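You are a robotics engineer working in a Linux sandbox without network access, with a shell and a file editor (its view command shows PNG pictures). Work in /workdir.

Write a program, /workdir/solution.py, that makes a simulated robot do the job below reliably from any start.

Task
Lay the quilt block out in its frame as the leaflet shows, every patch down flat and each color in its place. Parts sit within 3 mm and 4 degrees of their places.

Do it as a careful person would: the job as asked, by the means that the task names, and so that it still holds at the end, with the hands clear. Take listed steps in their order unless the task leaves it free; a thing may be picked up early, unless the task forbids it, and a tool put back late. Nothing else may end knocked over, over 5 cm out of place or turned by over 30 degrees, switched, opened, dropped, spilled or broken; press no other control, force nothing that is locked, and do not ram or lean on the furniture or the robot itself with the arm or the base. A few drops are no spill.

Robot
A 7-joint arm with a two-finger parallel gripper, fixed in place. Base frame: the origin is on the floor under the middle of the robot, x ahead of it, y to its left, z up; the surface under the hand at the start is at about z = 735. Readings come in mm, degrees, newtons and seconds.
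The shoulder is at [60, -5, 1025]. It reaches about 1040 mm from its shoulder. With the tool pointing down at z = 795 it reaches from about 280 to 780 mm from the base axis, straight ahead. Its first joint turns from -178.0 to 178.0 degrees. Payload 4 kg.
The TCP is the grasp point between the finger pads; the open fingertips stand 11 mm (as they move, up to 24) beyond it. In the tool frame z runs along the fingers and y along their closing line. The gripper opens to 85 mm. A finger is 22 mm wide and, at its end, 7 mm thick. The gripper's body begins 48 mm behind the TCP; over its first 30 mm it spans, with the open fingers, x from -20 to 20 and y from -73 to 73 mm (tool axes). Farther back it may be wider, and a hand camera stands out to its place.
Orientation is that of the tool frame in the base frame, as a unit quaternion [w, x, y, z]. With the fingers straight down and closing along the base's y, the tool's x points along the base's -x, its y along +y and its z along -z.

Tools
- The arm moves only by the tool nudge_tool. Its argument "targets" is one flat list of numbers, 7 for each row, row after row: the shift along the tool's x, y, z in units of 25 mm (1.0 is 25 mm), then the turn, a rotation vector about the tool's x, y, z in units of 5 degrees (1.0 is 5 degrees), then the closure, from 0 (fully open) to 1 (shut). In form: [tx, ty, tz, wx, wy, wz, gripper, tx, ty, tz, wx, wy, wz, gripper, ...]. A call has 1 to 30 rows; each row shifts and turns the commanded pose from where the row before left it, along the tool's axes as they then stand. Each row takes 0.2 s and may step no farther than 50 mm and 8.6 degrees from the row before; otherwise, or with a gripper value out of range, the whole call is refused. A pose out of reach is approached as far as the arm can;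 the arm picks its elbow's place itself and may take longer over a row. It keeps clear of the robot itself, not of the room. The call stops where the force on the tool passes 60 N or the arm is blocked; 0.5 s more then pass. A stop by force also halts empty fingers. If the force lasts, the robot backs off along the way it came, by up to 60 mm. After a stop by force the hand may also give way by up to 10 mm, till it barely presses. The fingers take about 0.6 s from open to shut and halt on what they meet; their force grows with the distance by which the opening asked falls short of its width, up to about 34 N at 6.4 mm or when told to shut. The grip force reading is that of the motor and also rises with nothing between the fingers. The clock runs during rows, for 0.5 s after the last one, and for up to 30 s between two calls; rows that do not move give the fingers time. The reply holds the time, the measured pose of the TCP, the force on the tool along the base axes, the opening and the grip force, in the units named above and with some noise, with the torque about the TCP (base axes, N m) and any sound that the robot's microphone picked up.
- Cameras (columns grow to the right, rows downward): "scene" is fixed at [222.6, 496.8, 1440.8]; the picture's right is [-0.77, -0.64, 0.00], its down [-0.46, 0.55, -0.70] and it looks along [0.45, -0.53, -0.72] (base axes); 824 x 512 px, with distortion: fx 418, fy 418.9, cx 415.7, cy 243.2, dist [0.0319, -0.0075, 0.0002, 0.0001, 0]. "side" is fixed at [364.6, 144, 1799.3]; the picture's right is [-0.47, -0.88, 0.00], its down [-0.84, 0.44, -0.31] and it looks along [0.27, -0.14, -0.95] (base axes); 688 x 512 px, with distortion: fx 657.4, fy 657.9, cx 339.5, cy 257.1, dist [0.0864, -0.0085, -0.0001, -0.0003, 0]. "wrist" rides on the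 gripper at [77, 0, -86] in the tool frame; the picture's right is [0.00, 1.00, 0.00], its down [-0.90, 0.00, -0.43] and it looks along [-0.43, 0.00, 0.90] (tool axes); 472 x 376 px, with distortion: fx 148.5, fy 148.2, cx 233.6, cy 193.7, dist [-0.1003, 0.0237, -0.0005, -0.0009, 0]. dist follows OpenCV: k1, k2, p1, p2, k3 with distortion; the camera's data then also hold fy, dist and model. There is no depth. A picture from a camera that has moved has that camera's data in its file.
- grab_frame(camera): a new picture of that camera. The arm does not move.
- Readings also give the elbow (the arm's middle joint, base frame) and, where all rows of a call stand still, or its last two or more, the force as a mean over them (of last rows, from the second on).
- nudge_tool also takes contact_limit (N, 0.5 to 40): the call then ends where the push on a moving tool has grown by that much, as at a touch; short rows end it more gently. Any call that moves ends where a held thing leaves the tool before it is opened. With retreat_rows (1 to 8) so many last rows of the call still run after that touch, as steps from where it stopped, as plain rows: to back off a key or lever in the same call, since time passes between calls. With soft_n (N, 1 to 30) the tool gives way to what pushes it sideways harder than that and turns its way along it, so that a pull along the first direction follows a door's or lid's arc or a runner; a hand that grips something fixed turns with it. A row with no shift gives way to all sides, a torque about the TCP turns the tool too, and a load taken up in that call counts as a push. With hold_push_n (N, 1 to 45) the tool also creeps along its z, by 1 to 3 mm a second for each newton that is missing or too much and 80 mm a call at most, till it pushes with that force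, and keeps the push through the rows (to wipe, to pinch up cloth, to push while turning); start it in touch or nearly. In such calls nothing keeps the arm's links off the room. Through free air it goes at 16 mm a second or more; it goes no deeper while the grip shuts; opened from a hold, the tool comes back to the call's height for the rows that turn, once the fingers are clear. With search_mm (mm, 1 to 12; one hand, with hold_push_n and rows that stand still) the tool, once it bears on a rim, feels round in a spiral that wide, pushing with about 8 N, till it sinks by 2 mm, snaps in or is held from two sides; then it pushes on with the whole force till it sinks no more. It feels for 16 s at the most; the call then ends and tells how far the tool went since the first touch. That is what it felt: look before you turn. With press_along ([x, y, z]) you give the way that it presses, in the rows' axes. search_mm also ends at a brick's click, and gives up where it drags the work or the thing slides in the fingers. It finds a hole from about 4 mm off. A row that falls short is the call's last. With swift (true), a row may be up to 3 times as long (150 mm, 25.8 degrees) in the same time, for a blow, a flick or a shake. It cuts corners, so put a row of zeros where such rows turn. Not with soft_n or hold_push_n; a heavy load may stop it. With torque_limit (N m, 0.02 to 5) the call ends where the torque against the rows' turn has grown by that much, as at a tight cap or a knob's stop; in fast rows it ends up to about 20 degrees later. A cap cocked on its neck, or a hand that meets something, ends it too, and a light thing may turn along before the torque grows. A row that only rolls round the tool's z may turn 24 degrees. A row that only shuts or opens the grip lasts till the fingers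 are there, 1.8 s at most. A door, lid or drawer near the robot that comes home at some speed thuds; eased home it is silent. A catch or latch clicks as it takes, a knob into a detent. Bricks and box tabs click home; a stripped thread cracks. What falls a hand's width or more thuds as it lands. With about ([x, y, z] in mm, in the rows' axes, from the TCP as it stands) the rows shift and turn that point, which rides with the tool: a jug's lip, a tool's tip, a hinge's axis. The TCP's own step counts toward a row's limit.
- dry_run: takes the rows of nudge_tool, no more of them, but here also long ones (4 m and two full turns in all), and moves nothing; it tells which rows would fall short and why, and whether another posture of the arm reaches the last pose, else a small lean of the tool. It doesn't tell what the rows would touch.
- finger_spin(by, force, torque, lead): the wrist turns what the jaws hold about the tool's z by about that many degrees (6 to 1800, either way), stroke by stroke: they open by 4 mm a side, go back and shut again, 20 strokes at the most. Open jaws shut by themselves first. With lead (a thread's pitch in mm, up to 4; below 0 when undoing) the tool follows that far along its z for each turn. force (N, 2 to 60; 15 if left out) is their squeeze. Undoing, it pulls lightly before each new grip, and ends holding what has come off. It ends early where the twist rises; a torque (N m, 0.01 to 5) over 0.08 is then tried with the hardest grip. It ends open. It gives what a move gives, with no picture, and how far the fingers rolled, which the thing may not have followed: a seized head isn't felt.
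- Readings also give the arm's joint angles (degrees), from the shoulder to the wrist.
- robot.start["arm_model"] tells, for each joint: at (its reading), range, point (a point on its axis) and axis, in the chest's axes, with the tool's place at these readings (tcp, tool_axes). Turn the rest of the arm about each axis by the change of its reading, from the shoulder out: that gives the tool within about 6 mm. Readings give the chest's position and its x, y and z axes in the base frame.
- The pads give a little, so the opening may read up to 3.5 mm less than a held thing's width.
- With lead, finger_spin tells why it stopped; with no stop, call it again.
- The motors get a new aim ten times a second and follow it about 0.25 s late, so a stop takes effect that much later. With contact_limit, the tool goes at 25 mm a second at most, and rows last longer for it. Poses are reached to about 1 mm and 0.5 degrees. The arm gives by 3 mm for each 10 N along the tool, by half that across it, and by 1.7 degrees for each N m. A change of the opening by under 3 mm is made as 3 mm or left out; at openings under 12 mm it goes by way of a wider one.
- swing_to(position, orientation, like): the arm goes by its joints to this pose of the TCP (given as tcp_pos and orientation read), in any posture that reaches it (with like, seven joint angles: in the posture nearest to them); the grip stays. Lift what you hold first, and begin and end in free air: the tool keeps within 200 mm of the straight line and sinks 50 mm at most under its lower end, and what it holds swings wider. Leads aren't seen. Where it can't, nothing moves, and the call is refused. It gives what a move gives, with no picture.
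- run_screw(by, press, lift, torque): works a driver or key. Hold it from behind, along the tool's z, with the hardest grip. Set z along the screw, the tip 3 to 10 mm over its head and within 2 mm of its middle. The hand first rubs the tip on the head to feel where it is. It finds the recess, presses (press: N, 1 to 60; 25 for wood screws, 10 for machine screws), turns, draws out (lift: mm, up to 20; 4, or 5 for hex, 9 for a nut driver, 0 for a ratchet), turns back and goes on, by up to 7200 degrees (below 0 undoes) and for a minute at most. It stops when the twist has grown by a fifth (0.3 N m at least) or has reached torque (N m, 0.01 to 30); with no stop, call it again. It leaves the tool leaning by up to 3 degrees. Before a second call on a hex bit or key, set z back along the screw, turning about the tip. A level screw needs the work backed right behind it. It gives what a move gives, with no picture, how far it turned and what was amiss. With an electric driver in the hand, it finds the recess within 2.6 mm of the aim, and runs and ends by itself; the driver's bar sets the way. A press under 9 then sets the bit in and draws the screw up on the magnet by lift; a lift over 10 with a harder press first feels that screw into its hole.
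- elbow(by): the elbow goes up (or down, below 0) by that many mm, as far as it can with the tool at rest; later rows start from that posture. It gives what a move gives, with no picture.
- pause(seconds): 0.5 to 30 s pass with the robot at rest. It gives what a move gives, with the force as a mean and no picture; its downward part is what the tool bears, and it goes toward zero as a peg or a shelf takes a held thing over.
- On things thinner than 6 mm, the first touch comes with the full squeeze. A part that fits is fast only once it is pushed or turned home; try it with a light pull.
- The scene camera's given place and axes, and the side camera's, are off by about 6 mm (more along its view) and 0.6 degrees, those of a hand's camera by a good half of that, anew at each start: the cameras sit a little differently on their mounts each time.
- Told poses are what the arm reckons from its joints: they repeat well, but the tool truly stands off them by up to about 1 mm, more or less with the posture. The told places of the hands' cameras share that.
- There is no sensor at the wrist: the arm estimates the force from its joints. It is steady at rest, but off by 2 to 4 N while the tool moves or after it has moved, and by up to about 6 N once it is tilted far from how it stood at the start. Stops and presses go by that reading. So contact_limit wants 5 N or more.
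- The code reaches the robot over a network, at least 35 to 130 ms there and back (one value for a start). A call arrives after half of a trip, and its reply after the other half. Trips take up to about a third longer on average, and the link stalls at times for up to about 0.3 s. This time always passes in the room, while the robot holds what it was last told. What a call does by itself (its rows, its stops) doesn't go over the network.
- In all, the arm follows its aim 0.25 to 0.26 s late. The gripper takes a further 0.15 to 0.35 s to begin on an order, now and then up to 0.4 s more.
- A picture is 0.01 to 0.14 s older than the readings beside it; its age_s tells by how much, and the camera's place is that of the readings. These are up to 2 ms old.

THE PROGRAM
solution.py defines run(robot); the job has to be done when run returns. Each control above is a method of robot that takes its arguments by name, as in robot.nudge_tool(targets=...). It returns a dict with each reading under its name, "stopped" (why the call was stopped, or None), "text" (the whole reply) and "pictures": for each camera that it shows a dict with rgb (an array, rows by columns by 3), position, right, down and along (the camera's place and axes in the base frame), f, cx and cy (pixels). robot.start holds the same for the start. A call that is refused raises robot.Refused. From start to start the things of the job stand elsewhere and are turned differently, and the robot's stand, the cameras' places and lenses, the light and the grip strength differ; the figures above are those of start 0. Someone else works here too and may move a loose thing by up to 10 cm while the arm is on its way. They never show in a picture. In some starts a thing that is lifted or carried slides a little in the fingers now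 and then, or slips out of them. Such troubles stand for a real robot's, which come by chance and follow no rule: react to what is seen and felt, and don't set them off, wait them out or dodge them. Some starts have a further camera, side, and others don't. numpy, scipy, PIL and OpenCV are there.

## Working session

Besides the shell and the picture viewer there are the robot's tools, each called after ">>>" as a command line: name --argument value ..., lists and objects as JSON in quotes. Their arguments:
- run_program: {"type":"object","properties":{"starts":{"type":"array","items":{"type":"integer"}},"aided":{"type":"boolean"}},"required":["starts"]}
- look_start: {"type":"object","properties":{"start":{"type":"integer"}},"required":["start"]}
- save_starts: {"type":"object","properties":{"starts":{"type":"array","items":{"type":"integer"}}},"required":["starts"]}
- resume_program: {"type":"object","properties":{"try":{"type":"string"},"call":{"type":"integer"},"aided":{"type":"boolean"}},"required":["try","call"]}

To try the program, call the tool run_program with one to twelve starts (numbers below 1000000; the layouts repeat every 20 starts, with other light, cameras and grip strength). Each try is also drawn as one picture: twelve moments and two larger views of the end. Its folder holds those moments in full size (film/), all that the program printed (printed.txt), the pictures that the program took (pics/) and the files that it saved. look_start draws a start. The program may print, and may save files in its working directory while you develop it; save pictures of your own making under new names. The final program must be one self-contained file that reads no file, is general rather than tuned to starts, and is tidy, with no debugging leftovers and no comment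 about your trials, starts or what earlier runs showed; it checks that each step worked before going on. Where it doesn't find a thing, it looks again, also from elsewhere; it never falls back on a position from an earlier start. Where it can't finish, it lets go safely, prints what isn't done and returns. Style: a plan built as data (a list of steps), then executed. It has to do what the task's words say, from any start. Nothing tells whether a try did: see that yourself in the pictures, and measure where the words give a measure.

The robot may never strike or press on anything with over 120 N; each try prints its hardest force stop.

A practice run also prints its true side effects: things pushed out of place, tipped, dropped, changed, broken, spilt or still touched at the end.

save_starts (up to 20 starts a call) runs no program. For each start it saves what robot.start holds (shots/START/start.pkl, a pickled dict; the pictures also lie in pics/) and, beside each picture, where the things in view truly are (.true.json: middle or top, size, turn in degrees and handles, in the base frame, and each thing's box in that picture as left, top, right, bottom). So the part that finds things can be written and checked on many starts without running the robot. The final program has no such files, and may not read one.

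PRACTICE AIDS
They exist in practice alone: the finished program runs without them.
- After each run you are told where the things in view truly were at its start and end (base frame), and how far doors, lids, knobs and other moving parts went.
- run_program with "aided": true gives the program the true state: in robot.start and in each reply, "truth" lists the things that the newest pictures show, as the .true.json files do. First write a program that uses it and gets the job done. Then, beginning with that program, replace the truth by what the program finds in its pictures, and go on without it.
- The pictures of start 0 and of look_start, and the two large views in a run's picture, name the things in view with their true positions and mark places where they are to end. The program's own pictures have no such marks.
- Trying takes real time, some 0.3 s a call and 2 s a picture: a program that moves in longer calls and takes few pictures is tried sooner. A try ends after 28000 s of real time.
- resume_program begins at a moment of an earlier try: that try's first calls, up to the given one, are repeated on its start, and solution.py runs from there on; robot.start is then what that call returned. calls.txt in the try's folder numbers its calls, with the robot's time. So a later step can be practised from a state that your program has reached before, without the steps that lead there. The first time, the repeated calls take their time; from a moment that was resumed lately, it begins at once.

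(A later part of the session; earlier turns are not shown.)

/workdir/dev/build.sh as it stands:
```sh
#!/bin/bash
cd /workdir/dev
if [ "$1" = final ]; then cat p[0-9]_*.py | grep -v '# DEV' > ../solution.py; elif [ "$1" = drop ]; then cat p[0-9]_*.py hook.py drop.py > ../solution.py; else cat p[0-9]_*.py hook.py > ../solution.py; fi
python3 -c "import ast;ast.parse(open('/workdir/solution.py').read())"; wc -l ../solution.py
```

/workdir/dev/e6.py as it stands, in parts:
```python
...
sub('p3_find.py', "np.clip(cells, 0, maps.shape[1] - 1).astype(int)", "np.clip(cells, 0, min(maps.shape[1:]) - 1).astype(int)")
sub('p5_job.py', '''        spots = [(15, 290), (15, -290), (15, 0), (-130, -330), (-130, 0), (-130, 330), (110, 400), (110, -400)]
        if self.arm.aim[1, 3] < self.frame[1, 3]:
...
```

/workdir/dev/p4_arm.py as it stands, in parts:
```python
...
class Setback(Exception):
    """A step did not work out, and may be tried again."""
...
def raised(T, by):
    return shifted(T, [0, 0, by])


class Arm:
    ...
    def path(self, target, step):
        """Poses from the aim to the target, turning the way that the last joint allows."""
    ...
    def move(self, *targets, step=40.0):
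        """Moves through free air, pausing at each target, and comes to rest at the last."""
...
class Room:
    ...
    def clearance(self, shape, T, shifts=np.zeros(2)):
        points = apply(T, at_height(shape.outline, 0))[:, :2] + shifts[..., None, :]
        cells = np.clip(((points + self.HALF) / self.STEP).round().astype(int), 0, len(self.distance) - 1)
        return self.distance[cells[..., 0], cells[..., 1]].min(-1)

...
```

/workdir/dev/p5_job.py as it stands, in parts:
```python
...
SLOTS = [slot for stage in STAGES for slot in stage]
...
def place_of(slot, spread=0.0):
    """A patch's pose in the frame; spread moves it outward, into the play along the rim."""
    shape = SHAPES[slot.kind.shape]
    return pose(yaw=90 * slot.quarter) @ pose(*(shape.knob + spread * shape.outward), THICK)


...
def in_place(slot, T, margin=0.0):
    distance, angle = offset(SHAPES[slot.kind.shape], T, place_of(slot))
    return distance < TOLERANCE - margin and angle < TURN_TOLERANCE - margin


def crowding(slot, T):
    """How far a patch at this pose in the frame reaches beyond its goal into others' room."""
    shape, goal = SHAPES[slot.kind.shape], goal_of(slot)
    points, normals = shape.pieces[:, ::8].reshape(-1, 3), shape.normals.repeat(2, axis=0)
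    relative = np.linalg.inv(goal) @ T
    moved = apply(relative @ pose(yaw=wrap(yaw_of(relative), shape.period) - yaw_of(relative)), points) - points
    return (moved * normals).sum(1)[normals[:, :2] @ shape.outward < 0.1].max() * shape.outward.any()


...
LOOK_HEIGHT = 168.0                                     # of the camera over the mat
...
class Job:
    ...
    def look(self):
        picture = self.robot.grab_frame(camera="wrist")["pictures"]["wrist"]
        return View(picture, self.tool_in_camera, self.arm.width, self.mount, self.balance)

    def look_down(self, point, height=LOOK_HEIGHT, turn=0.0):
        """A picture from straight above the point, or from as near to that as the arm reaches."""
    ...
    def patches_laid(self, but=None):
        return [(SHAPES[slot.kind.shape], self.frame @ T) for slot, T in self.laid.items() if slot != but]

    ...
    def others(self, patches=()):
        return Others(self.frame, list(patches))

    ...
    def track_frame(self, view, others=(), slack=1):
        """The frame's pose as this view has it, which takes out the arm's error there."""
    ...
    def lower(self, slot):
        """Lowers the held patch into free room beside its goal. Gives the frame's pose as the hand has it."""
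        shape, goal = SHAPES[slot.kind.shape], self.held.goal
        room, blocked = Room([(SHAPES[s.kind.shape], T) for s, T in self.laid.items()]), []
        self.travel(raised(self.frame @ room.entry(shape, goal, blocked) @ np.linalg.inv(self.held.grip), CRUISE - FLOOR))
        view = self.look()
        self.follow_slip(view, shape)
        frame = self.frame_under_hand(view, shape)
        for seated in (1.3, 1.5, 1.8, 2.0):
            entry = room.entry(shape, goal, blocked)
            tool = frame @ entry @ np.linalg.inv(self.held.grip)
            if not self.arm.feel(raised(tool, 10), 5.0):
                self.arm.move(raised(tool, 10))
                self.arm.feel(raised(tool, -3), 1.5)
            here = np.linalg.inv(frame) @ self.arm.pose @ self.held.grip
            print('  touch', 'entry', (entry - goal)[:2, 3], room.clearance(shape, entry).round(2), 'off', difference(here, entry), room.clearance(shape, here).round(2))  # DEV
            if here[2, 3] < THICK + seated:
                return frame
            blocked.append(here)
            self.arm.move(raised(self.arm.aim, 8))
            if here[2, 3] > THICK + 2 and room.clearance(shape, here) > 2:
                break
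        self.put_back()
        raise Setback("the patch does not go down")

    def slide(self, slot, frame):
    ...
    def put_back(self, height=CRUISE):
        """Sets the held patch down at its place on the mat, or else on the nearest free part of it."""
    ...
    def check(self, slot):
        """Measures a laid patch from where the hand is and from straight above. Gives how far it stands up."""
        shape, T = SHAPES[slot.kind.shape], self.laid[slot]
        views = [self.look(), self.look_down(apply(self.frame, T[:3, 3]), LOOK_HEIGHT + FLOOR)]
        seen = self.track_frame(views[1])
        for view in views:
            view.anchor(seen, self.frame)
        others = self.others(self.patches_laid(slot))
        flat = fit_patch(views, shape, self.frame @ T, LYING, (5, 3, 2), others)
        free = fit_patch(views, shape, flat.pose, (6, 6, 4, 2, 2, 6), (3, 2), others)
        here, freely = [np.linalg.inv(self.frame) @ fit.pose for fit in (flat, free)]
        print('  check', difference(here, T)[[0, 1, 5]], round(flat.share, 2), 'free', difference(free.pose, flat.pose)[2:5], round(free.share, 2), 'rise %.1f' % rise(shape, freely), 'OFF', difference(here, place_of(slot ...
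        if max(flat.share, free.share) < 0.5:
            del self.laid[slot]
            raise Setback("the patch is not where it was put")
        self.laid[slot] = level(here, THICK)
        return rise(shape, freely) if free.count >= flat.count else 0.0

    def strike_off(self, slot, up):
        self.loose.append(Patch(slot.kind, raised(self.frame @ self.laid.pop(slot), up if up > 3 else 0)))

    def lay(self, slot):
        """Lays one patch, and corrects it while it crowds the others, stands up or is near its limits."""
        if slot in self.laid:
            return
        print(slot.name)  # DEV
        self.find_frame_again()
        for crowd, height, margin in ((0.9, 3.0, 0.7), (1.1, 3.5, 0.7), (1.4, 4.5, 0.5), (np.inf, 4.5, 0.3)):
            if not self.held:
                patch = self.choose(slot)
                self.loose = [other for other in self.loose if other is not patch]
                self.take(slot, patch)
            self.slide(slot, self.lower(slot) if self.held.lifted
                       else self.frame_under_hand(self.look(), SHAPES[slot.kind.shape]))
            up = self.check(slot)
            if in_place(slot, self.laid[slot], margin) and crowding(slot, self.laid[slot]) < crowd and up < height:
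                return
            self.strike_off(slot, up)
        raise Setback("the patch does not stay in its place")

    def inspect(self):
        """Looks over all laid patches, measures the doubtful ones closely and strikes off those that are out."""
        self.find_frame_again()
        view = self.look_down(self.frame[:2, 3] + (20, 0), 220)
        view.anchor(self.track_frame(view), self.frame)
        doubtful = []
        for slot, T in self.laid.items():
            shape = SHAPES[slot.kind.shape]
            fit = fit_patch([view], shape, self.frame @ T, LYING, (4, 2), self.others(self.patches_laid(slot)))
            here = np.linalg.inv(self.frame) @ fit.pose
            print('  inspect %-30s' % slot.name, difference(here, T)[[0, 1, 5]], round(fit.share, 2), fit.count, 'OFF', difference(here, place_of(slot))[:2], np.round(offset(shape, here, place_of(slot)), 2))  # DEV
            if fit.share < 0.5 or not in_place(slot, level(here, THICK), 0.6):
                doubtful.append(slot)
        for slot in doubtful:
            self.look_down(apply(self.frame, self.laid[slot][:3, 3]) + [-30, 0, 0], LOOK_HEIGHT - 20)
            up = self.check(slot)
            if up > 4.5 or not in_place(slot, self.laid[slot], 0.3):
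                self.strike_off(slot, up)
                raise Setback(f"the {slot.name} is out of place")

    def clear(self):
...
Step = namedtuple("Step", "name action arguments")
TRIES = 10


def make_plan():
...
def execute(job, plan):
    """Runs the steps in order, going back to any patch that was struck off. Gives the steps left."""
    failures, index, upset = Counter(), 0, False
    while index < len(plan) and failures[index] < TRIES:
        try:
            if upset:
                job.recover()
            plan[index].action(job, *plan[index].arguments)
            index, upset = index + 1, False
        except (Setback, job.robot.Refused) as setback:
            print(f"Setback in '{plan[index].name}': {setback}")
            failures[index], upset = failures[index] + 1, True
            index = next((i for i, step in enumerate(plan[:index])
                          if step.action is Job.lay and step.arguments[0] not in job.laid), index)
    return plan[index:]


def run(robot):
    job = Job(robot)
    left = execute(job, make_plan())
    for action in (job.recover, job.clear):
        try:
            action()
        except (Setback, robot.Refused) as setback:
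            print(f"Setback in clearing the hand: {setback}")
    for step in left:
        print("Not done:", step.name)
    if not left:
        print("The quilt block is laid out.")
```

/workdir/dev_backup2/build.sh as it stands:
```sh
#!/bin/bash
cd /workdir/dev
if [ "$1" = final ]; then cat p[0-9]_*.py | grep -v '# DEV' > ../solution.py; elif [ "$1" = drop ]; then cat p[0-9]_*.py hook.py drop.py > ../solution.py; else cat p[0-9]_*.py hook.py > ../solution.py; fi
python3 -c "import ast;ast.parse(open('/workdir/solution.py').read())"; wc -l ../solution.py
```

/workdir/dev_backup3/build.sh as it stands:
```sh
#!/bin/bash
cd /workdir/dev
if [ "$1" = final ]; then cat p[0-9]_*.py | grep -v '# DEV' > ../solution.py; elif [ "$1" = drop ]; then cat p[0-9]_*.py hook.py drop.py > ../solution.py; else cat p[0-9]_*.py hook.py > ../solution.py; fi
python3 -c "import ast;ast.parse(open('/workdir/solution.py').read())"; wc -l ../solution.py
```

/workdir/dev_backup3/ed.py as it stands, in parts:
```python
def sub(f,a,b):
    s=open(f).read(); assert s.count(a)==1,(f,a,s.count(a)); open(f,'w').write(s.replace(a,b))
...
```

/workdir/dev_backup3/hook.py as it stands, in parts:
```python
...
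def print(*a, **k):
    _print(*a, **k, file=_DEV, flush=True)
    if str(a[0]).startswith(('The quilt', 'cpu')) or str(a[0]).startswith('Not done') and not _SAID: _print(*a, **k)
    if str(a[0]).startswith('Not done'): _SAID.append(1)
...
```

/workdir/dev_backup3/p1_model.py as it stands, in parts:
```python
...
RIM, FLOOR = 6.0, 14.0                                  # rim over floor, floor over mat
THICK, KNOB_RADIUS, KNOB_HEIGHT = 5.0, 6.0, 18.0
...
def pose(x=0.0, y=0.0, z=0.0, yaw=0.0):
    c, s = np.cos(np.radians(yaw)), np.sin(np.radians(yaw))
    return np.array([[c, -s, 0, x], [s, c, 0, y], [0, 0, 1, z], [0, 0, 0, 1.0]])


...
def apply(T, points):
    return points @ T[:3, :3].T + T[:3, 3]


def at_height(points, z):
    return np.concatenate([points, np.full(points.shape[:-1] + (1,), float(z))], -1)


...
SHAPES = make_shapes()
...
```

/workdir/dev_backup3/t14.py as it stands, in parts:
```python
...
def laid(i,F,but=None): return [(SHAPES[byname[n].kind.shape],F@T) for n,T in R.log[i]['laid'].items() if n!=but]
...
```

```bash
cd /workdir/dev; cat > e7.py <<'EOF'
from ed import *
sub('p5_job.py', '''            if here[2, 3] < THICK + seated:
                return frame
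            blocked.append(here)
            self.arm.move(raised(self.arm.aim, 8))
            if here[2, 3] > THICK + 2 and room.clearance(shape, here) > 2:
                break
        self.put_back()
        raise Setback("the patch does not go down")
''', '''            roomy = room.clearance(shape, here) > 2      # there an early touch tells of a slip in the fingers
            if here[2, 3] - THICK < (THICK - 0.8 if roomy else seated):
                return frame
            blocked.append(here)
            self.arm.move(raised(self.arm.aim, 8))
            if roomy:
                break
        self.put_back()
        for other in [other for other in self.laid if adjoin(slot, other)]:
            self.recheck(other, 1.0)
        raise Setback("the patch does not go down")
''')
sub('p5_job.py', '''def crowding(''', '''def adjoin(*slots):
    a, b = [apply(place_of(slot), at_height(SHAPES[slot.kind.shape].outline, 0)) for slot in slots]
    return np.linalg.norm(a[:, None] - b, axis=-1).min() < 4


def crowding(''')
sub('p5_job.py', '''        for slot in doubtful:
            self.look_down(apply(self.frame, self.laid[slot][:3, 3]) + [-30, 0, 0], LOOK_HEIGHT - 20)
            up = self.check(slot)
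            if up > 4.5 or not in_place(slot, self.laid[slot], 0.3):
                self.strike_off(slot, up)
                raise Setback(f"the {slot.name} is out of place")
''', '''        for slot in doubtful:
            self.recheck(slot)
''')
sub('p5_job.py', '''    def lay(self, slot):''', '''    def recheck(self, slot, crowd=np.inf):
        """Measures a patch that was laid earlier, and strikes it off if it is no longer right."""
        self.look_down(apply(self.frame, self.laid[slot][:3, 3]) + [-30, 0, 0], LOOK_HEIGHT - 20)
        up = self.check(slot)
        if up > 4.5 or not in_place(slot, self.laid[slot], 0.3) or crowding(slot, self.laid[slot]) > crowd:
            self.strike_off(slot, up)
            raise Setback(f"the {slot.name} is out of place")

    def lay(self, slot):''')
sub('p5_job.py', '''        shape, T = SHAPES[slot.kind.shape], self.laid[slot]
        views = [self.look(), self.look_down(apply(self.frame, T[:3, 3]), LOOK_HEIGHT + FLOOR)]
        seen = self.track_frame(views[1])
''', '''        shape, T = SHAPES[slot.kind.shape], self.laid.pop(slot)
        views = [self.look(), self.look_down(apply(self.frame, T[:3, 3]), LOOK_HEIGHT + FLOOR)]
        seen = self.track_frame(views[1], [(shape, self.frame @ T)])
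''')
sub('p5_job.py', '''        others = self.others(self.patches_laid(slot))
        flat =''', '''        others = self.others(self.patches_laid())
        flat =''')
sub('p5_job.py', '''            del self.laid[slot]
            raise Setback("the patch is not where it was put")''', '''            raise Setback("the patch is not where it was put")''')
sub('p5_job.py', '''        """Measures a laid patch from where the hand is and from straight above. Gives how far it stands up."""''',
 '''        """Measures a laid patch from where the hand is and from straight above. Gives how far it stands up.

        It counts as laid again only once it has been seen."""''')
sub('p5_job.py', "except (Setback, job.robot.Refused) as setback:", "except (*MISHAPS, job.robot.Refused) as setback:")
sub('p5_job.py', "except (Setback, robot.Refused) as setback:", "except (*MISHAPS, robot.Refused) as setback:")
sub('p5_job.py', "TRIES = 10\n", "TRIES = 10\nMISHAPS = (Setback, ArithmeticError, LookupError, ValueError, cv2.error)     # with fits that break down\n")
EOF
python3 e7.py
cat > shift.py <<'EOF'

# DEV test: shifts the believed frame, as if the frame had been moved
_rng = None; _N = Counter(); _now = [None]
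def _bump(self, why):
    a = _rng.uniform(0, 6.28); d = _rng.uniform(30, 70)
    M = pose(d * np.cos(a), d * np.sin(a), 0)
    self.frame = M @ self.frame
    print('DROP shift', why, M[:2, 3].round())
    return M
_lay = Job.lay
def _lay2(self, slot):
    global _rng, _WHEN
    if _rng is None:
        _rng = np.random.default_rng(int(abs(self.mount[0]) * 1e6))
        _WHEN = dict(zip(_rng.permutation(17)[:5].tolist(), ['before', 'before', 'after', 'after', 'check']))
    _now[0] = SLOTS.index(slot)
    return _lay(self, slot)
Job.lay = _lay2
_lower = Job.lower
def _lower2(self, slot):
    if _WHEN.get(_now[0]) == 'before': _bump(self, _WHEN.pop(_now[0]))
    return _lower(self, slot)
Job.lower = _lower2
_fuh = Job.frame_under_hand
def _fuh2(self, view, shape):
    F = _fuh(self, view, shape)
    return _bump(self, _WHEN.pop(_now[0])) @ F if _WHEN.get(_now[0]) == 'after' else F
Job.frame_under_hand = _fuh2
_check = Job.check
def _check2(self, slot):
    if _WHEN.get(_now[0]) == 'check': _bump(self, _WHEN.pop(_now[0]))
    return _check(self, slot)
Job.check = _check2
EOF
sed -i 's/elif \[ "$1" = drop \]; then cat p\[0-9\]_\*.py hook.py drop.py/elif [ -n "$1" ]; then cat p[0-9]_*.py hook.py $1.py/' build.sh; ./build.sh shift
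python3 - <<'EOF'
import sys; sys.path.insert(0,'/workdir/dev')
from lib import *
for s in SLOTS[::4]: print(s.name,[o.name for o in SLOTS if o!=s and adjoin(s,o)])
EOF
```

```text
1621 ../solution.py
far left teal corner square ['far navy arch', 'left navy arch', 'far cream curve', 'left cream curve', 'far left pink triangle']
far navy arch ['far left teal corner square', 'far right pink corner square', 'left navy arch', 'right navy arch', 'far cream curve', 'left cream curve', 'right cream curve', 'far left pink triangle', 'far right teal triangle']
far cream curve ['far left teal corner square', 'far right pink corner square', 'far navy arch', 'left navy arch', 'right navy arch', 'left cream curve', 'right cream curve', 'far left pink triangle', 'far right teal triangle', 'middle yellow large square']
far left pink triangle ['far left teal corner square', 'far navy arch', 'left navy arch', 'far cream curve', 'left cream curve', 'near left teal triangle', 'far right teal triangle', 'middle yellow large square']
middle yellow large square ['far cream curve', 'left cream curve', 'near cream curve', 'right cream curve', 'far left pink triangle', 'near left teal triangle', 'near right pink triangle', 'far right teal triangle']
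```

```bash
cd /workdir/dev; cat build.sh; wc -l p*.py hook.py shift.py; cat shift.py; ls /workdir
```

```text
#!/bin/bash
cd /workdir/dev
if [ "$1" = final ]; then cat p[0-9]_*.py | grep -v '# DEV' > ../solution.py; elif [ -n "$1" ]; then cat p[0-9]_*.py hook.py $1.py > ../solution.py; else cat p[0-9]_*.py hook.py > ../solution.py; fi
python3 -c "import ast;ast.parse(open('/workdir/solution.py').read())"; wc -l ../solution.py
  154 p1_model.py
  297 p2_view.py
  218 p3_find.py
  236 p4_arm.py
  613 p5_job.py
   14 plot.py
   70 hook.py
   33 shift.py
 1635 total

# DEV test: shifts the believed frame, as if the frame had been moved
_rng = None; _N = Counter(); _now = [None]
def _bump(self, why):
    a = _rng.uniform(0, 6.28); d = _rng.uniform(30, 70)
    M = pose(d * np.cos(a), d * np.sin(a), 0)
    self.frame = M @ self.frame
    print('DROP shift', why, M[:2, 3].round())
    return M
_lay = Job.lay
def _lay2(self, slot):
    global _rng, _WHEN
    if _rng is None:
        _rng = np.random.default_rng(int(abs(self.mount[0]) * 1e6))
        _WHEN = dict(zip(_rng.permutation(17)[:5].tolist(), ['before', 'before', 'after', 'after', 'check']))
    _now[0] = SLOTS.index(slot)
    return _lay(self, slot)
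Job.lay = _lay2
_lower = Job.lower
def _lower2(self, slot):
    if _WHEN.get(_now[0]) == 'before': _bump(self, _WHEN.pop(_now[0]))
    return _lower(self, slot)
Job.lower = _lower2
_fuh = Job.frame_under_hand
def _fuh2(self, view, shape):
    F = _fuh(self, view, shape)
    return _bump(self, _WHEN.pop(_now[0])) @ F if _WHEN.get(_now[0]) == 'after' else F
Job.frame_under_hand = _fuh2
_check = Job.check
def _check2(self, slot):
    if _WHEN.get(_now[0]) == 'check': _bump(self, _WHEN.pop(_now[0]))
    return _check(self, slot)
Job.check = _check2
dev
dev_backup1
dev_backup2
dev_backup3
pics
runs
shots
solution.py
start0
v
```

```bash
cd /workdir/dev; cat p5_job.py
```

```text
# ---------------------------------------------------------------- the leaflet

Slot = namedtuple("Slot", "name kind quarter")
CORNERS, SIDES = ("far left", "near left", "near right", "far right"), ("far", "left", "near", "right")

LEAFLET = [                                             # its steps 2 to 6; its top is the far side
    ("corner square", CORNERS, ("teal", "pink", "teal", "pink")),
    ("arch", SIDES, ("navy",) * 4),
    ("curve", SIDES, ("cream",) * 4),
    ("triangle", CORNERS, ("pink", "teal", "pink", "teal")),
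    ("large square", ("middle",), ("yellow",)),
]
STAGES = [[Slot(f"{place} {colour} {shape}", Kind(shape, colour), quarter)
           for quarter, (place, colour) in enumerate(zip(places, colours))] for shape, places, colours in LEAFLET]
SLOTS = [slot for stage in STAGES for slot in stage]
SPREAD = {"corner square": 0.7, "arch": 0.7, "curve": 0.9, "triangle": 0.85, "large square": 0.0}
SNUG = {"corner square": 0.3, "arch": 0.3}              # how far these are pushed on against the rim
TOLERANCE, TURN_TOLERANCE = 3.0, 4.0


def place_of(slot, spread=0.0):
    """A patch's pose in the frame; spread moves it outward, into the play along the rim."""
    shape = SHAPES[slot.kind.shape]
    return pose(yaw=90 * slot.quarter) @ pose(*(shape.knob + spread * shape.outward), THICK)


def goal_of(slot):
    """Where a patch is put: a little outward, which leaves room for those that follow."""
    return place_of(slot, SPREAD[slot.kind.shape])


def offset(shape, T, ref):
    """The level distance and the turn between two poses of a patch."""
    return np.linalg.norm(T[:2, 3] - ref[:2, 3]), abs(wrap(yaw_of(T) - yaw_of(ref), shape.period))


def rise(shape, T):
    """How far the highest point of a patch at this pose in the frame is over where it should be."""
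    return apply(T, at_height(shape.outline, 0))[:, 2].max() - THICK


def level(T, z):
    return pose(T[0, 3], T[1, 3], z, yaw_of(T))


def in_place(slot, T, margin=0.0):
    distance, angle = offset(SHAPES[slot.kind.shape], T, place_of(slot))
    return distance < TOLERANCE - margin and angle < TURN_TOLERANCE - margin


def adjoin(*slots):
    a, b = [apply(place_of(slot), at_height(SHAPES[slot.kind.shape].outline, 0)) for slot in slots]
    return np.linalg.norm(a[:, None] - b, axis=-1).min() < 4


def crowding(slot, T):
    """How far a patch at this pose in the frame reaches beyond its goal into others' room."""
    shape, goal = SHAPES[slot.kind.shape], goal_of(slot)
    points, normals = shape.pieces[:, ::8].reshape(-1, 3), shape.normals.repeat(2, axis=0)
    relative = np.linalg.inv(goal) @ T
    moved = apply(relative @ pose(yaw=wrap(yaw_of(relative), shape.period) - yaw_of(relative)), points) - points
    return (moved * normals).sum(1)[normals[:, :2] @ shape.outward < 0.1].max() * shape.outward.any()


# ---------------------------------------------------------------- the job

Patch = namedtuple("Patch", "kind pose")
Hold = namedtuple("Hold", "grip goal home lifted")      # its pose in the hand, in the frame, on the mat
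LOOKOUTS = [(645, 290), (645, -290), (645, 0), (500, -330), (500, 0), (500, 330), (740, 400), (740, -400)]
LOOK_HEIGHT = 168.0                                     # of the camera over the mat
LYING = (6, 6, 0.3, 0.1, 0.1, 6)                        # how far a fit may leave its prior
LOOSE = (6, 6, 6, 6, 6, 6)


def around(point, half):
    return point[0] - half, point[0] + half, point[1] - half, point[1] + half


class Job:
    def __init__(self, robot):
        self.robot, self.arm = robot, Arm(robot)
        self.tool_in_camera = np.linalg.inv(camera_pose(robot.start["pictures"]["wrist"])) @ self.arm.pose
        self.mount, self.balance = np.zeros(9), np.ones(3)
        self.frame = pose(z=TABLE + 23)                 # the middle of its floor
        self.frame_lost = False
        self.loose = []                                 # patches still to lay
        self.laid = {}                                  # slot: pose in the frame
        self.held = None
        self.mat_places = []                            # where patches were seen lying on the mat
        self.mistaken = []                              # places where a patch seemed to be, and was not
        self.tried = []                                 # grasps made on patches that had tipped over

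    # ---- looking

    @property
    def mat(self):
        return self.frame[2, 3] - FLOOR

    def look(self):
        picture = self.robot.grab_frame(camera="wrist")["pictures"]["wrist"]
        return View(picture, self.tool_in_camera, self.arm.width, self.mount, self.balance)

    def look_down(self, point, height=LOOK_HEIGHT, turn=0.0):
        """A picture from straight above the point, or from as near to that as the arm reaches."""
        camera = np.linalg.inv(self.tool_in_camera)[:3, 3]
        yaw = self.arm.bearing(np.asarray(point, float)) + 180 + turn
        tool = tool_pose(point[0], point[1], self.mat + height, yaw) @ pose(-camera[0], 0, -camera[2])
        while self.arm.overreach(tool) > 0:
            tool = shifted(tool, 5 * unit((self.arm.shoulder - tool[:3, 3]) * [1, 1, 0]))
        self.travel(tool)
        return self.look()

    def in_free_air(self, tool):
        """That pose, raised as far as it takes to carry a patch over the tops of all knobs."""
        return raised(tool, max(0.0, self.mat + THICK + TIP_GAP + FINGER_REACH + CRUISE - tool[2, 3]))

    def travel(self, target):
        above = self.in_free_air(self.arm.aim)
        self.arm.move(*([above] if above[2, 3] > self.arm.aim[2, 3] + 8 else []), target)

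    def unwind(self):
        self.arm.unwind(tool_pose(500, 0, self.mat + 270, 180), self.mat + 170)

    def patches_laid(self, but=None):
        return [(SHAPES[slot.kind.shape], self.frame @ T) for slot, T in self.laid.items() if slot != but]

    def patches_known(self, but=None):
        return self.patches_laid() + [(SHAPES[p.kind.shape], p.pose) for p in self.loose if p is not but]

    def others(self, patches=()):
        return Others(self.frame, list(patches))

    def obstacles(self, but):
        """The rim and the knobs of all other patches, as rows of x, y, z and radius."""
        rows = [[*apply(T, np.array([0, 0, z])), KNOB_RADIUS]
                for _, T in self.patches_known(but) for z in (KNOB_HEIGHT / 2, KNOB_HEIGHT)]
        rim = apply(self.frame, RIM_EDGE[:, ::4].reshape(-1, 3))
        return np.array(rows + [[*point, 0.0] for point in rim])

    def over_frame(self, T, margin=0.0):
        return np.abs((np.linalg.inv(self.frame) @ T)[:2, 3]).max() < OUTER + margin

    # ---- the frame

    def search_frame(self, floors):
        """Looks over the work area from ever new places until the frame is seen."""
        for point in [(640, 0), (640, 250), (640, -250), (480, 0), (480, 300), (480, -300), (760, 0)]:
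            view = self.look_down(point, 320)
            view.image *= np.float32(grey_balance(view, TopView(view, self.mat, WORK_AREA, 10).points))
            found, score = find_frame(view, floors)
            if score > 0.45:
                self.frame = found
                fit = fit_frame(view, found, (10, 10, 0.3 + np.ptp(floors) / 6, 0.2, 0.2, 5), (6, 4, 2), self.patches_laid())
                if fit.count > 25:
                    return fit.pose
        raise Setback("the frame is not to be seen")

    def calibrate(self):
        """Finds the frame and adjusts the camera's mount and colours to it."""
        self.arm.fingers(READY_OPENING)
        self.frame = self.search_frame(TABLE + np.arange(-22, 70, 15))
        x, y, z = self.frame[:3, 3]
        views = []
        for height, turn in ((130, 0), (60, 100), (45, 30), (60, -40), (50, -110)):
            self.travel(tool_pose(x, y, z + height, self.arm.bearing(self.frame[:3, 3]) + 180 + turn))
            views.append(self.look())
        mount, frame, share = calibrate(views, self.frame)
        if share < 0.85:
            raise Setback("the frame's seams are not clear in the pictures")
        self.balance = self.balance * grey_balance(views[0], apply(frame, RIM_EDGE * [1.25, 1.25, 0] - [0, 0, FLOOR]))
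        self.mount, self.frame = mount, frame
        print('calibrated', mount.round(3), frame[:3, 3].round(2), difference(frame, pose())[3:].round(2), share, self.balance)  # DEV

    def feel_floor(self):
        """Touches the frame's floor: its height is the one thing that the camera cannot settle."""
        self.find_frame_again()
        x, y, z = self.frame[:3, 3]
        above = tool_pose(x, y, z + FINGER_REACH + 18, self.arm.bearing(self.frame[:3, 3]) + 180)
        self.arm.fingers(2 * KNOB_RADIUS + 2)
        self.travel(raised(above, 30))
        self.track_frame(self.look())
        self.arm.move(above)
        touched = self.arm.feel(raised(above, -36), 1.5)
        change = self.arm.pose[2, 3] - FINGER_REACH - z
        self.arm.move(raised(above, 25))
        self.arm.fingers(READY_OPENING)
        if not touched or abs(change) > 15:
            raise Setback("the frame's floor is not where it was seen")
        self.frame = raised(self.frame, change)
        self.mount[:3] -= change * self.tool_in_camera[:3, 2]
        print('floor', change, self.frame[2, 3], self.mount[:3])  # DEV

    def find_frame_again(self):
        if self.frame_lost:
            self.frame = level(self.search_frame([self.frame[2, 3]]), self.frame[2, 3])
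            self.track_frame(self.look_down(self.frame[:2, 3], 200), slack=4)
            self.frame_lost = False

    def track_frame(self, view, others=(), slack=1):
        """The frame's pose as this view has it, which takes out the arm's error there."""
        sigma = (0.6 * slack, 0.6 * slack, 0.4, 0.1, 0.1, 0.3 * slack)
        fit = fit_frame(view, self.frame, sigma, (4 + slack, 2), self.patches_laid() + list(others))
        print('    frame', difference(fit.pose, self.frame).round(2), round(fit.share, 2), fit.count, fit.expected)  # DEV
        if fit.share < 0.5 and fit.expected >= 6:
            self.frame_lost = True
            raise Setback("the frame is not where it was")
        change = difference(fit.pose, self.frame)
        self.frame = shifted(self.frame, change[:3] * [1, 1, 0], change[3:] * [0, 0, 1])
        return fit.pose

    # ---- finding patches

    def missing(self):
        """The kinds of patch that are still needed but whose places are not known."""
        return Counter(s.kind for s in SLOTS if s not in self.laid) - Counter(p.kind for p in self.loose)

    def accept(self, seen):
        """Takes the best of these (quality, patch) sightings for the patches that are missing."""
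        for _, patch in sorted(seen, key=lambda item: -item[0]):
            apart = all(np.linalg.norm(patch.pose[:2, 3] - T[:2, 3]) > 18 for _, T in self.patches_known())
            if apart and patch.kind in self.missing():
                self.loose.append(patch)

    def sightings(self, view, kind, z, area, known):
        """What looks like such a patch at about this height, on the mat or in the white frame."""
        if kind.colour == "cream" and z > self.frame[2, 3]:
            kind = kind._replace(colour="cream on white")
        return find_patches(view, kind, z, area, known, 12)

    def spot_on_mat(self, view, kind):
        for score, T in find_patches(view, kind, self.mat + THICK, around(view.eye, 260))[:10]:
            if not self.over_frame(T, 8):
                fit = fit_patch([view], SHAPES[kind.shape], T, LYING, (4, 2), self.others())
                if score > 0.4 and fit.share > 0.75 and fit.count >= 7:
                    yield score + fit.share, Patch(kind, fit.pose)

    def spot_astray(self, view, kind):
        """Sightings of a patch that may lie in the frame or on other things, or have tipped over."""
        known = self.patches_known()
        for up in (4, FLOOR + 4):
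            z = self.mat + THICK + up
            found = self.sightings(view, kind, z, around(view.eye, 220), known)[:4]
            for side in (-115, 115):
                score, T = find_stray(view, kind, (view.eye[0], view.eye[1] + side, z), self.others(known))
                found.append((0.7 * score, T))
            for score, T in found:
                if score > 0.25: print('      astray', kind, up, score, T[:3, 3], yaw_of(T))  # DEV
                if (up > FLOOR) == self.over_frame(T, 8):
                    doubt = sum(np.linalg.norm(T[:2, 3] - place[:2]) < 25 for place in self.mistaken)
                    yield score * 0.6 ** doubt - np.linalg.norm(T[:2, 3] - view.eye[:2]) / 2000, Patch(kind, T)

    def survey(self):
        """Finds the patches that are still to be laid, looking from more places while any is missing."""
        self.loose, views, seen = [], [], []
        kinds = list(self.missing())
        side = -1 if self.arm.aim[1, 3] < 0 else 1
        for x, y in LOOKOUTS:
            views.append(self.look_down((x, side * y), 260))
            seen += [sighting for kind in kinds for sighting in self.spot_on_mat(views[-1], kind)]
            self.loose = []
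            self.accept(seen)
            if self.missing() and len(views) in (3, 6, 8):
                least = 0.4 if len(views) == 3 else 0.25
                self.accept([sighting for kind in self.missing() for view in views
                             for sighting in self.spot_astray(view, kind) if sighting[0] > least])
            if not self.missing():
                break
        self.mat_places += [p.pose[:2, 3] for p in self.loose if p.pose[2, 3] < self.mat + THICK + 2]
        for k, T in sorted(self.loose, key=lambda i: i[0]): print('  loose', ' '.join(k), T[:3, 3].round(1), round(yaw_of(T), 1))  # DEV

    def lies_near_goal(self, slot, T):
        """Whether a patch at this pose lies flat in the frame, a short slide from its goal."""
        shape, here = SHAPES[slot.kind.shape], np.linalg.inv(self.frame) @ T
        distance, angle = offset(shape, here, goal_of(slot))
        return distance < 6 and angle < 6 and abs(rise(shape, here)) < 2

    def plan_move(self, slot, patch, T):
        shape = SHAPES[slot.kind.shape]
        goals = [self.frame @ goal_of(slot) @ pose(yaw=spin) for spin in range(0, 360, shape.period)]
        if self.lies_near_goal(slot, T):
            goals = [min(goals, key=lambda goal: abs(wrap(yaw_of(goal) - yaw_of(T))))]
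        return plan_grasp(self.arm, shape, T, goals, self.obstacles(patch))

    def choose(self, slot):
        """The patch for this slot: one that has strayed, else what suits all slots of its kind best."""
        if slot.kind in self.missing():
            self.survey()
        patches = [patch for patch in self.loose if patch.kind == slot.kind]
        slots = [s for s in SLOTS if s.kind == slot.kind and s not in self.laid]
        if not patches:
            raise Setback("no such patch is to be seen")
        strays = [patch for patch in patches if patch.pose[2, 3] > self.mat + THICK + 2]
        if strays:
            return min(strays, key=lambda patch: np.linalg.norm((patch.pose - self.frame @ goal_of(slot))[:2, 3]))
< truncated lines 297-345 >
..., False
        fit = fit_patch(views, shape, T, (3, 3, 3, 6, 6, 4), (4, 3, 2), others)
        print('  refined', fit.pose[:3, 3], 'tilt', round(tilt_of(fit.pose)), round(fit.share, 2))  # DEV
        flat = self.lying_flat(views, shape, fit, others)
        return (flat, True) if flat is not None else (fit.pose if fit.share > 0.6 else T, False)

    # ---- moving a patch

    def grip(self, tool, way, T, slack=0.0):
        """Comes to the tool's pose along that way and shuts the fingers. Gives the patch's pose in the hand."""
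        self.arm.move(shifted(tool, -24 * way))
        if self.arm.feel(tool, 4.0):
            if np.linalg.norm(difference(self.arm.pose, tool)[:3]) > slack:
                raise Setback("the fingers met something on their way down")
            self.arm.move(shifted(self.arm.aim, -1.5 * way))
        self.arm.fingers(0)
        print('  width', self.arm.width, difference(self.arm.pose, tool))  # DEV
        if not self.arm.holds():
            raise Setback("the fingers did not find the patch")
        return np.linalg.inv(self.arm.pose) @ T

    def take(self, slot, patch):
        """Grips a patch that lies flat by its knob; any other is first laid flat on the mat."""
        T, grasp = self.examine(slot, patch)
        if T is None:
            T, flat = self.study(patch)
            if not flat:
                self.rescue(slot, patch._replace(pose=T))
                raise Setback("the patch did not lie flat and has to be taken anew")
            grasp = self.plan_move(slot, patch, T)
            self.travel(raised(T @ np.linalg.inv(grasp.grip), CRUISE))
        grip = self.grip(T @ np.linalg.inv(grasp.grip), -T[:3, 2], T)
        grip[1, 3] = 0.0
        if abs(self.arm.width - 2 * KNOB_RADIUS) > 4:
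            raise Setback("the fingers did not find the knob")
        self.held = Hold(grip, np.linalg.inv(self.frame) @ grasp.goal, None if self.over_frame(T, 8) else T,
                         not all(self.lies_near_goal(slot, seen) for seen in (T, patch.pose)))

    def rescue(self, slot, patch):
        """Moves a patch that lies askew or has tipped over to a free part of the mat, and helps it up."""
        shape, T, home = SHAPES[patch.kind.shape], patch.pose, None
        if tilt_of(T) < 50:
            tool, way = T @ np.linalg.inv(self.plan_move(slot, patch, T).grip), -T[:3, 2]
        else:
            relief = Relief(T[:3, 3], self.others(self.patches_known()))
            tool, opening, turn = plan_righting(self.arm, shape, T, relief, self.tried)
            self.tried.append(tool)
            way, spot = tool[:3, 2], self.free_spot(T)
            home = tool_pose(0, 0, 0, self.arm.bearing(spot) + 180) @ turned(turn) @ np.linalg.inv(tool) @ T
            home[:3, 3] = [*spot, self.mat - (surface_of(shape)[0] @ home[2, :3]).min()]
            self.arm.fingers(opening)
            print('  righting', np.round(turn).astype(int).tolist(), opening, 'twist', self.arm.twist(tool), 'to tilt', tilt_of(home), spot)  # DEV
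        self.travel(raised(tool, CRUISE))
        self.held = Hold(self.grip(tool, way, T, 6.0), None, home, True)
        self.arm.move(raised(self.arm.aim, CRUISE + 20), step=15)
        self.put_back(CRUISE + 25)

    def follow_slip(self, view, shape):
        """Corrects the grip if the view shows the held patch clearly shifted or turned in the fingers."""
        prior, heading = view.tool @ self.held.grip, heading_of(view.tool)
        still, moved = [fit_patch([view], shape, prior, sigma, reaches, self.others(), False, heading=heading)
                        for sigma, reaches in (((0.3, 0.3, 0.1, 0.1, 0.1, 0.2), (2,)), ((4, 0.5, 0.1, 0.1, 0.1, 8), (7, 4, 2)))]
        ax = np.kron(np.eye(2), pose(yaw=-heading)[:3, :3])  # DEV
        print('    held still', (ax @ difference(still.pose, prior))[[0, 1, 5]], round(still.share, 2), still.count, 'moved', (ax @ difference(moved.pose, prior))[[0, 1, 5]], round(moved.share, 2), moved.count)  # DEV
        if moved.share > max(0.5, still.share + 0.27):
            print('    SLIP')  # DEV
            self.held = self.held._replace(grip=np.linalg.inv(view.tool) @ moved.pose)

    def frame_under_hand(self, view, shape):
        return self.track_frame(view, [(shape, view.tool @ self.held.grip)])

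    def lower(self, slot):
        """Lowers the held patch into free room beside its goal. Gives the frame's pose as the hand has it."""
        shape, goal = SHAPES[slot.kind.shape], self.held.goal
        room, blocked = Room([(SHAPES[s.kind.shape], T) for s, T in self.laid.items()]), []
        self.travel(raised(self.frame @ room.entry(shape, goal, blocked) @ np.linalg.inv(self.held.grip), CRUISE - FLOOR))
        view = self.look()
        self.follow_slip(view, shape)
        frame = self.frame_under_hand(view, shape)
        for seated in (1.3, 1.5, 1.8, 2.0):
            entry = room.entry(shape, goal, blocked)
            tool = frame @ entry @ np.linalg.inv(self.held.grip)
            if not self.arm.feel(raised(tool, 10), 5.0):
                self.arm.move(raised(tool, 10))
                self.arm.feel(raised(tool, -3), 1.5)
            here = np.linalg.inv(frame) @ self.arm.pose @ self.held.grip
            print('  touch', 'entry', (entry - goal)[:2, 3], room.clearance(shape, entry).round(2), 'off', difference(here, entry), room.clearance(shape, here).round(2))  # DEV
            roomy = room.clearance(shape, here) > 2      # there an early touch tells of a slip in the fingers
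            if here[2, 3] - THICK < (THICK - 0.8 if roomy else seated):
                return frame
            blocked.append(here)
            self.arm.move(raised(self.arm.aim, 8))
            if roomy:
                break
        self.put_back()
        for other in [other for other in self.laid if adjoin(slot, other)]:
            self.recheck(other, 1.0)
        raise Setback("the patch does not go down")

    def slide(self, slot, frame):
        """Slides the held patch just over the floor to its goal and lets go."""
        push = place_of(slot, SNUG.get(slot.kind.shape, 0.0)) - place_of(slot)
        here, goal = self.arm.pose @ self.held.grip, frame @ shifted(self.held.goal, push[:3, 3])
        tool = level(goal, 0) @ np.linalg.inv(level(here, 0)) @ self.arm.pose
        self.arm.move(raised(self.arm.pose, 1.2), raised(tool, 0.7), step=1.5)
        self.laid[slot] = level(np.linalg.inv(frame) @ self.arm.pose @ self.held.grip, THICK)
        print('  slid', difference(self.laid[slot], self.held.goal), 'z', (self.arm.pose - tool)[2, 3].round(2))  # DEV
        self.release()

    def release(self):
        """Opens the fingers, no wider than needed, and takes them up into free air."""
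        if self.arm.closure == 1:
            self.arm.fingers(min(self.arm.width + 10, FULL_OPENING))
        self.held = None
        if self.arm.wound:
            self.unwind()
        self.arm.move(self.in_free_air(self.arm.aim), step=15)
        self.arm.fingers(READY_OPENING)

    def free_spot(self, near):
        """A roomy place on the mat, not far from that pose."""
        taken = np.concatenate([apply(self.frame, RIM_EDGE[:, 4] * [k, k, 1]) for k in (0.2, 0.6, 1)]
                               + [apply(T, shape.pieces[:, 4]) for shape, T in self.patches_known()])[:, :2]
        places = np.array(self.mat_places + [near[:2, 3]])
        (x0, y0), (x1, y1) = np.percentile(places, [10, 90], axis=0)
        spots = np.mgrid[x0:x1 + 1:10, y0:y1 + 1:10].reshape(2, -1).T
        room = np.linalg.norm(spots[:, None] - taken, axis=-1).min(1)
        far = np.maximum(np.linalg.norm(spots - self.arm.shoulder[:2], axis=1) - 660, 0)
        return spots[np.argmax(np.minimum(room, 80) - far - 0.01 * np.linalg.norm(spots - near[:2, 3], axis=1))]

    def put_back(self, height=CRUISE):
        """Sets the held patch down at its place on the mat, or else on the nearest free part of it."""
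        here, homes = self.arm.aim @ self.held.grip, [self.held.home]
        if self.held.home is None:
            spot = self.free_spot(here)
            homes = [pose(*spot, self.mat + THICK, yaw_of(here) + turn) for turn in (0, 90, -90, 180)]
        tool = min((home @ np.linalg.inv(self.held.grip) for home in homes),
                   key=lambda T: max(self.arm.overreach(raised(T, height)), abs(self.arm.twist(T)) - 160, 0))
        self.travel(raised(tool, height))
        self.arm.move(raised(tool, 25))
        self.arm.feel(raised(tool, -5), 2.0)
        self.release()

    def check(self, slot):
        """Measures a laid patch from where the hand is and from straight above. Gives how far it stands up.

        It counts as laid again only once it has been seen."""
        shape, T = SHAPES[slot.kind.shape], self.laid.pop(slot)
        views = [self.look(), self.look_down(apply(self.frame, T[:3, 3]), LOOK_HEIGHT + FLOOR)]
        seen = self.track_frame(views[1], [(shape, self.frame @ T)])
        for view in views:
            view.anchor(seen, self.frame)
        others = self.others(self.patches_laid())
        flat = fit_patch(views, shape, self.frame @ T, LYING, (5, 3, 2), others)
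        free = fit_patch(views, shape, flat.pose, (6, 6, 4, 2, 2, 6), (3, 2), others)
        here, freely = [np.linalg.inv(self.frame) @ fit.pose for fit in (flat, free)]
        print('  check', difference(here, T)[[0, 1, 5]], round(flat.share, 2), 'free', difference(free.pose, flat.pose)[2:5], round(free.share, 2), 'rise %.1f' % rise(shape, freely), 'OFF', difference(here, place_of(slot))[:2], np.round(offset(shape, here, place_of(slot)), 2), 'crowd', round(crowding(slot, here), 2))  # DEV
        if max(flat.share, free.share) < 0.5:
            raise Setback("the patch is not where it was put")
        self.laid[slot] = level(here, THICK)
        return rise(shape, freely) if free.count >= flat.count else 0.0

    def strike_off(self, slot, up):
        self.loose.append(Patch(slot.kind, raised(self.frame @ self.laid.pop(slot), up if up > 3 else 0)))

    def recheck(self, slot, crowd=np.inf):
        """Measures a patch that was laid earlier, and strikes it off if it is no longer right."""
        self.look_down(apply(self.frame, self.laid[slot][:3, 3]) + [-30, 0, 0], LOOK_HEIGHT - 20)
        up = self.check(slot)
        if up > 4.5 or not in_place(slot, self.laid[slot], 0.3) or crowding(slot, self.laid[slot]) > crowd:
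            self.strike_off(slot, up)
            raise Setback(f"the {slot.name} is out of place")

    def lay(self, slot):
        """Lays one patch, and corrects it while it crowds the others, stands up or is near its limits."""
        if slot in self.laid:
            return
        print(slot.name)  # DEV
        self.find_frame_again()
        for crowd, height, margin in ((0.9, 3.0, 0.7), (1.1, 3.5, 0.7), (1.4, 4.5, 0.5), (np.inf, 4.5, 0.3)):
            if not self.held:
                patch = self.choose(slot)
                self.loose = [other for other in self.loose if other is not patch]
                self.take(slot, patch)
            self.slide(slot, self.lower(slot) if self.held.lifted
                       else self.frame_under_hand(self.look(), SHAPES[slot.kind.shape]))
            up = self.check(slot)
            if in_place(slot, self.laid[slot], margin) and crowding(slot, self.laid[slot]) < crowd and up < height:
                return
            self.strike_off(slot, up)
        raise Setback("the patch does not stay in its place")

    def inspect(self):
        """Looks over all laid patches, measures the doubtful ones closely and strikes off those that are out."""
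        self.find_frame_again()
        view = self.look_down(self.frame[:2, 3] + (20, 0), 220)
        view.anchor(self.track_frame(view), self.frame)
        doubtful = []
        for slot, T in self.laid.items():
            shape = SHAPES[slot.kind.shape]
            fit = fit_patch([view], shape, self.frame @ T, LYING, (4, 2), self.others(self.patches_laid(slot)))
            here = np.linalg.inv(self.frame) @ fit.pose
            print('  inspect %-30s' % slot.name, difference(here, T)[[0, 1, 5]], round(fit.share, 2), fit.count, 'OFF', difference(here, place_of(slot))[:2], np.round(offset(shape, here, place_of(slot)), 2))  # DEV
            if fit.share < 0.5 or not in_place(slot, level(here, THICK), 0.6):
                doubtful.append(slot)
        for slot in doubtful:
            self.recheck(slot)

    def clear(self):
        """Lets go of what the hand still holds and takes it clear of the work."""
        if self.held:
            self.put_back()
        self.travel(raised(self.arm.aim, max(0.0, self.mat + 160 - self.arm.aim[2, 3])))

    def recover(self):
        """After a setback: lets go of all but a patch on its way to the frame, and frees the arm."""
        if not (self.held and self.held.lifted and self.arm.holds()):
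            self.release()
        if self.arm.wound:
            self.unwind()
        if self.held and self.held.goal is None:
            self.put_back(CRUISE + 25)


# ---------------------------------------------------------------- the plan

Step = namedtuple("Step", "name action arguments")
TRIES = 10
MISHAPS = (Setback, ArithmeticError, LookupError, ValueError, cv2.error)     # with fits that break down


def make_plan():
    plan = [Step("bring the arm to the front", Job.unwind, ()), Step("find the frame", Job.calibrate, ()),
            Step("feel the frame's floor", Job.feel_floor, ()), Step("find the patches", Job.survey, ())]
    for stage in STAGES:
        plan += [Step(f"lay the {slot.name}", Job.lay, (slot,)) for slot in stage]
        plan.append(Step(f"inspect the block after each {stage[0].kind.shape} is laid", Job.inspect, ()))
    return plan


def execute(job, plan):
    """Runs the steps in order, going back to any patch that was struck off. Gives the steps left."""
    failures, index, upset = Counter(), 0, False
    while index < len(plan) and failures[index] < TRIES:
        try:
            if upset:
                job.recover()
            plan[index].action(job, *plan[index].arguments)
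            index, upset = index + 1, False
        except (*MISHAPS, job.robot.Refused) as setback:
            print(f"Setback in '{plan[index].name}': {setback}")
            failures[index], upset = failures[index] + 1, True
            index = next((i for i, step in enumerate(plan[:index])
                          if step.action is Job.lay and step.arguments[0] not in job.laid), index)
    return plan[index:]


def run(robot):
    job = Job(robot)
    left = execute(job, make_plan())
    for action in (job.recover, job.clear):
        try:
            action()
        except (*MISHAPS, robot.Refused) as setback:
            print(f"Setback in clearing the hand: {setback}")
    for step in left:
        print("Not done:", step.name)
    if not left:
        print("The quilt block is laid out.")
```

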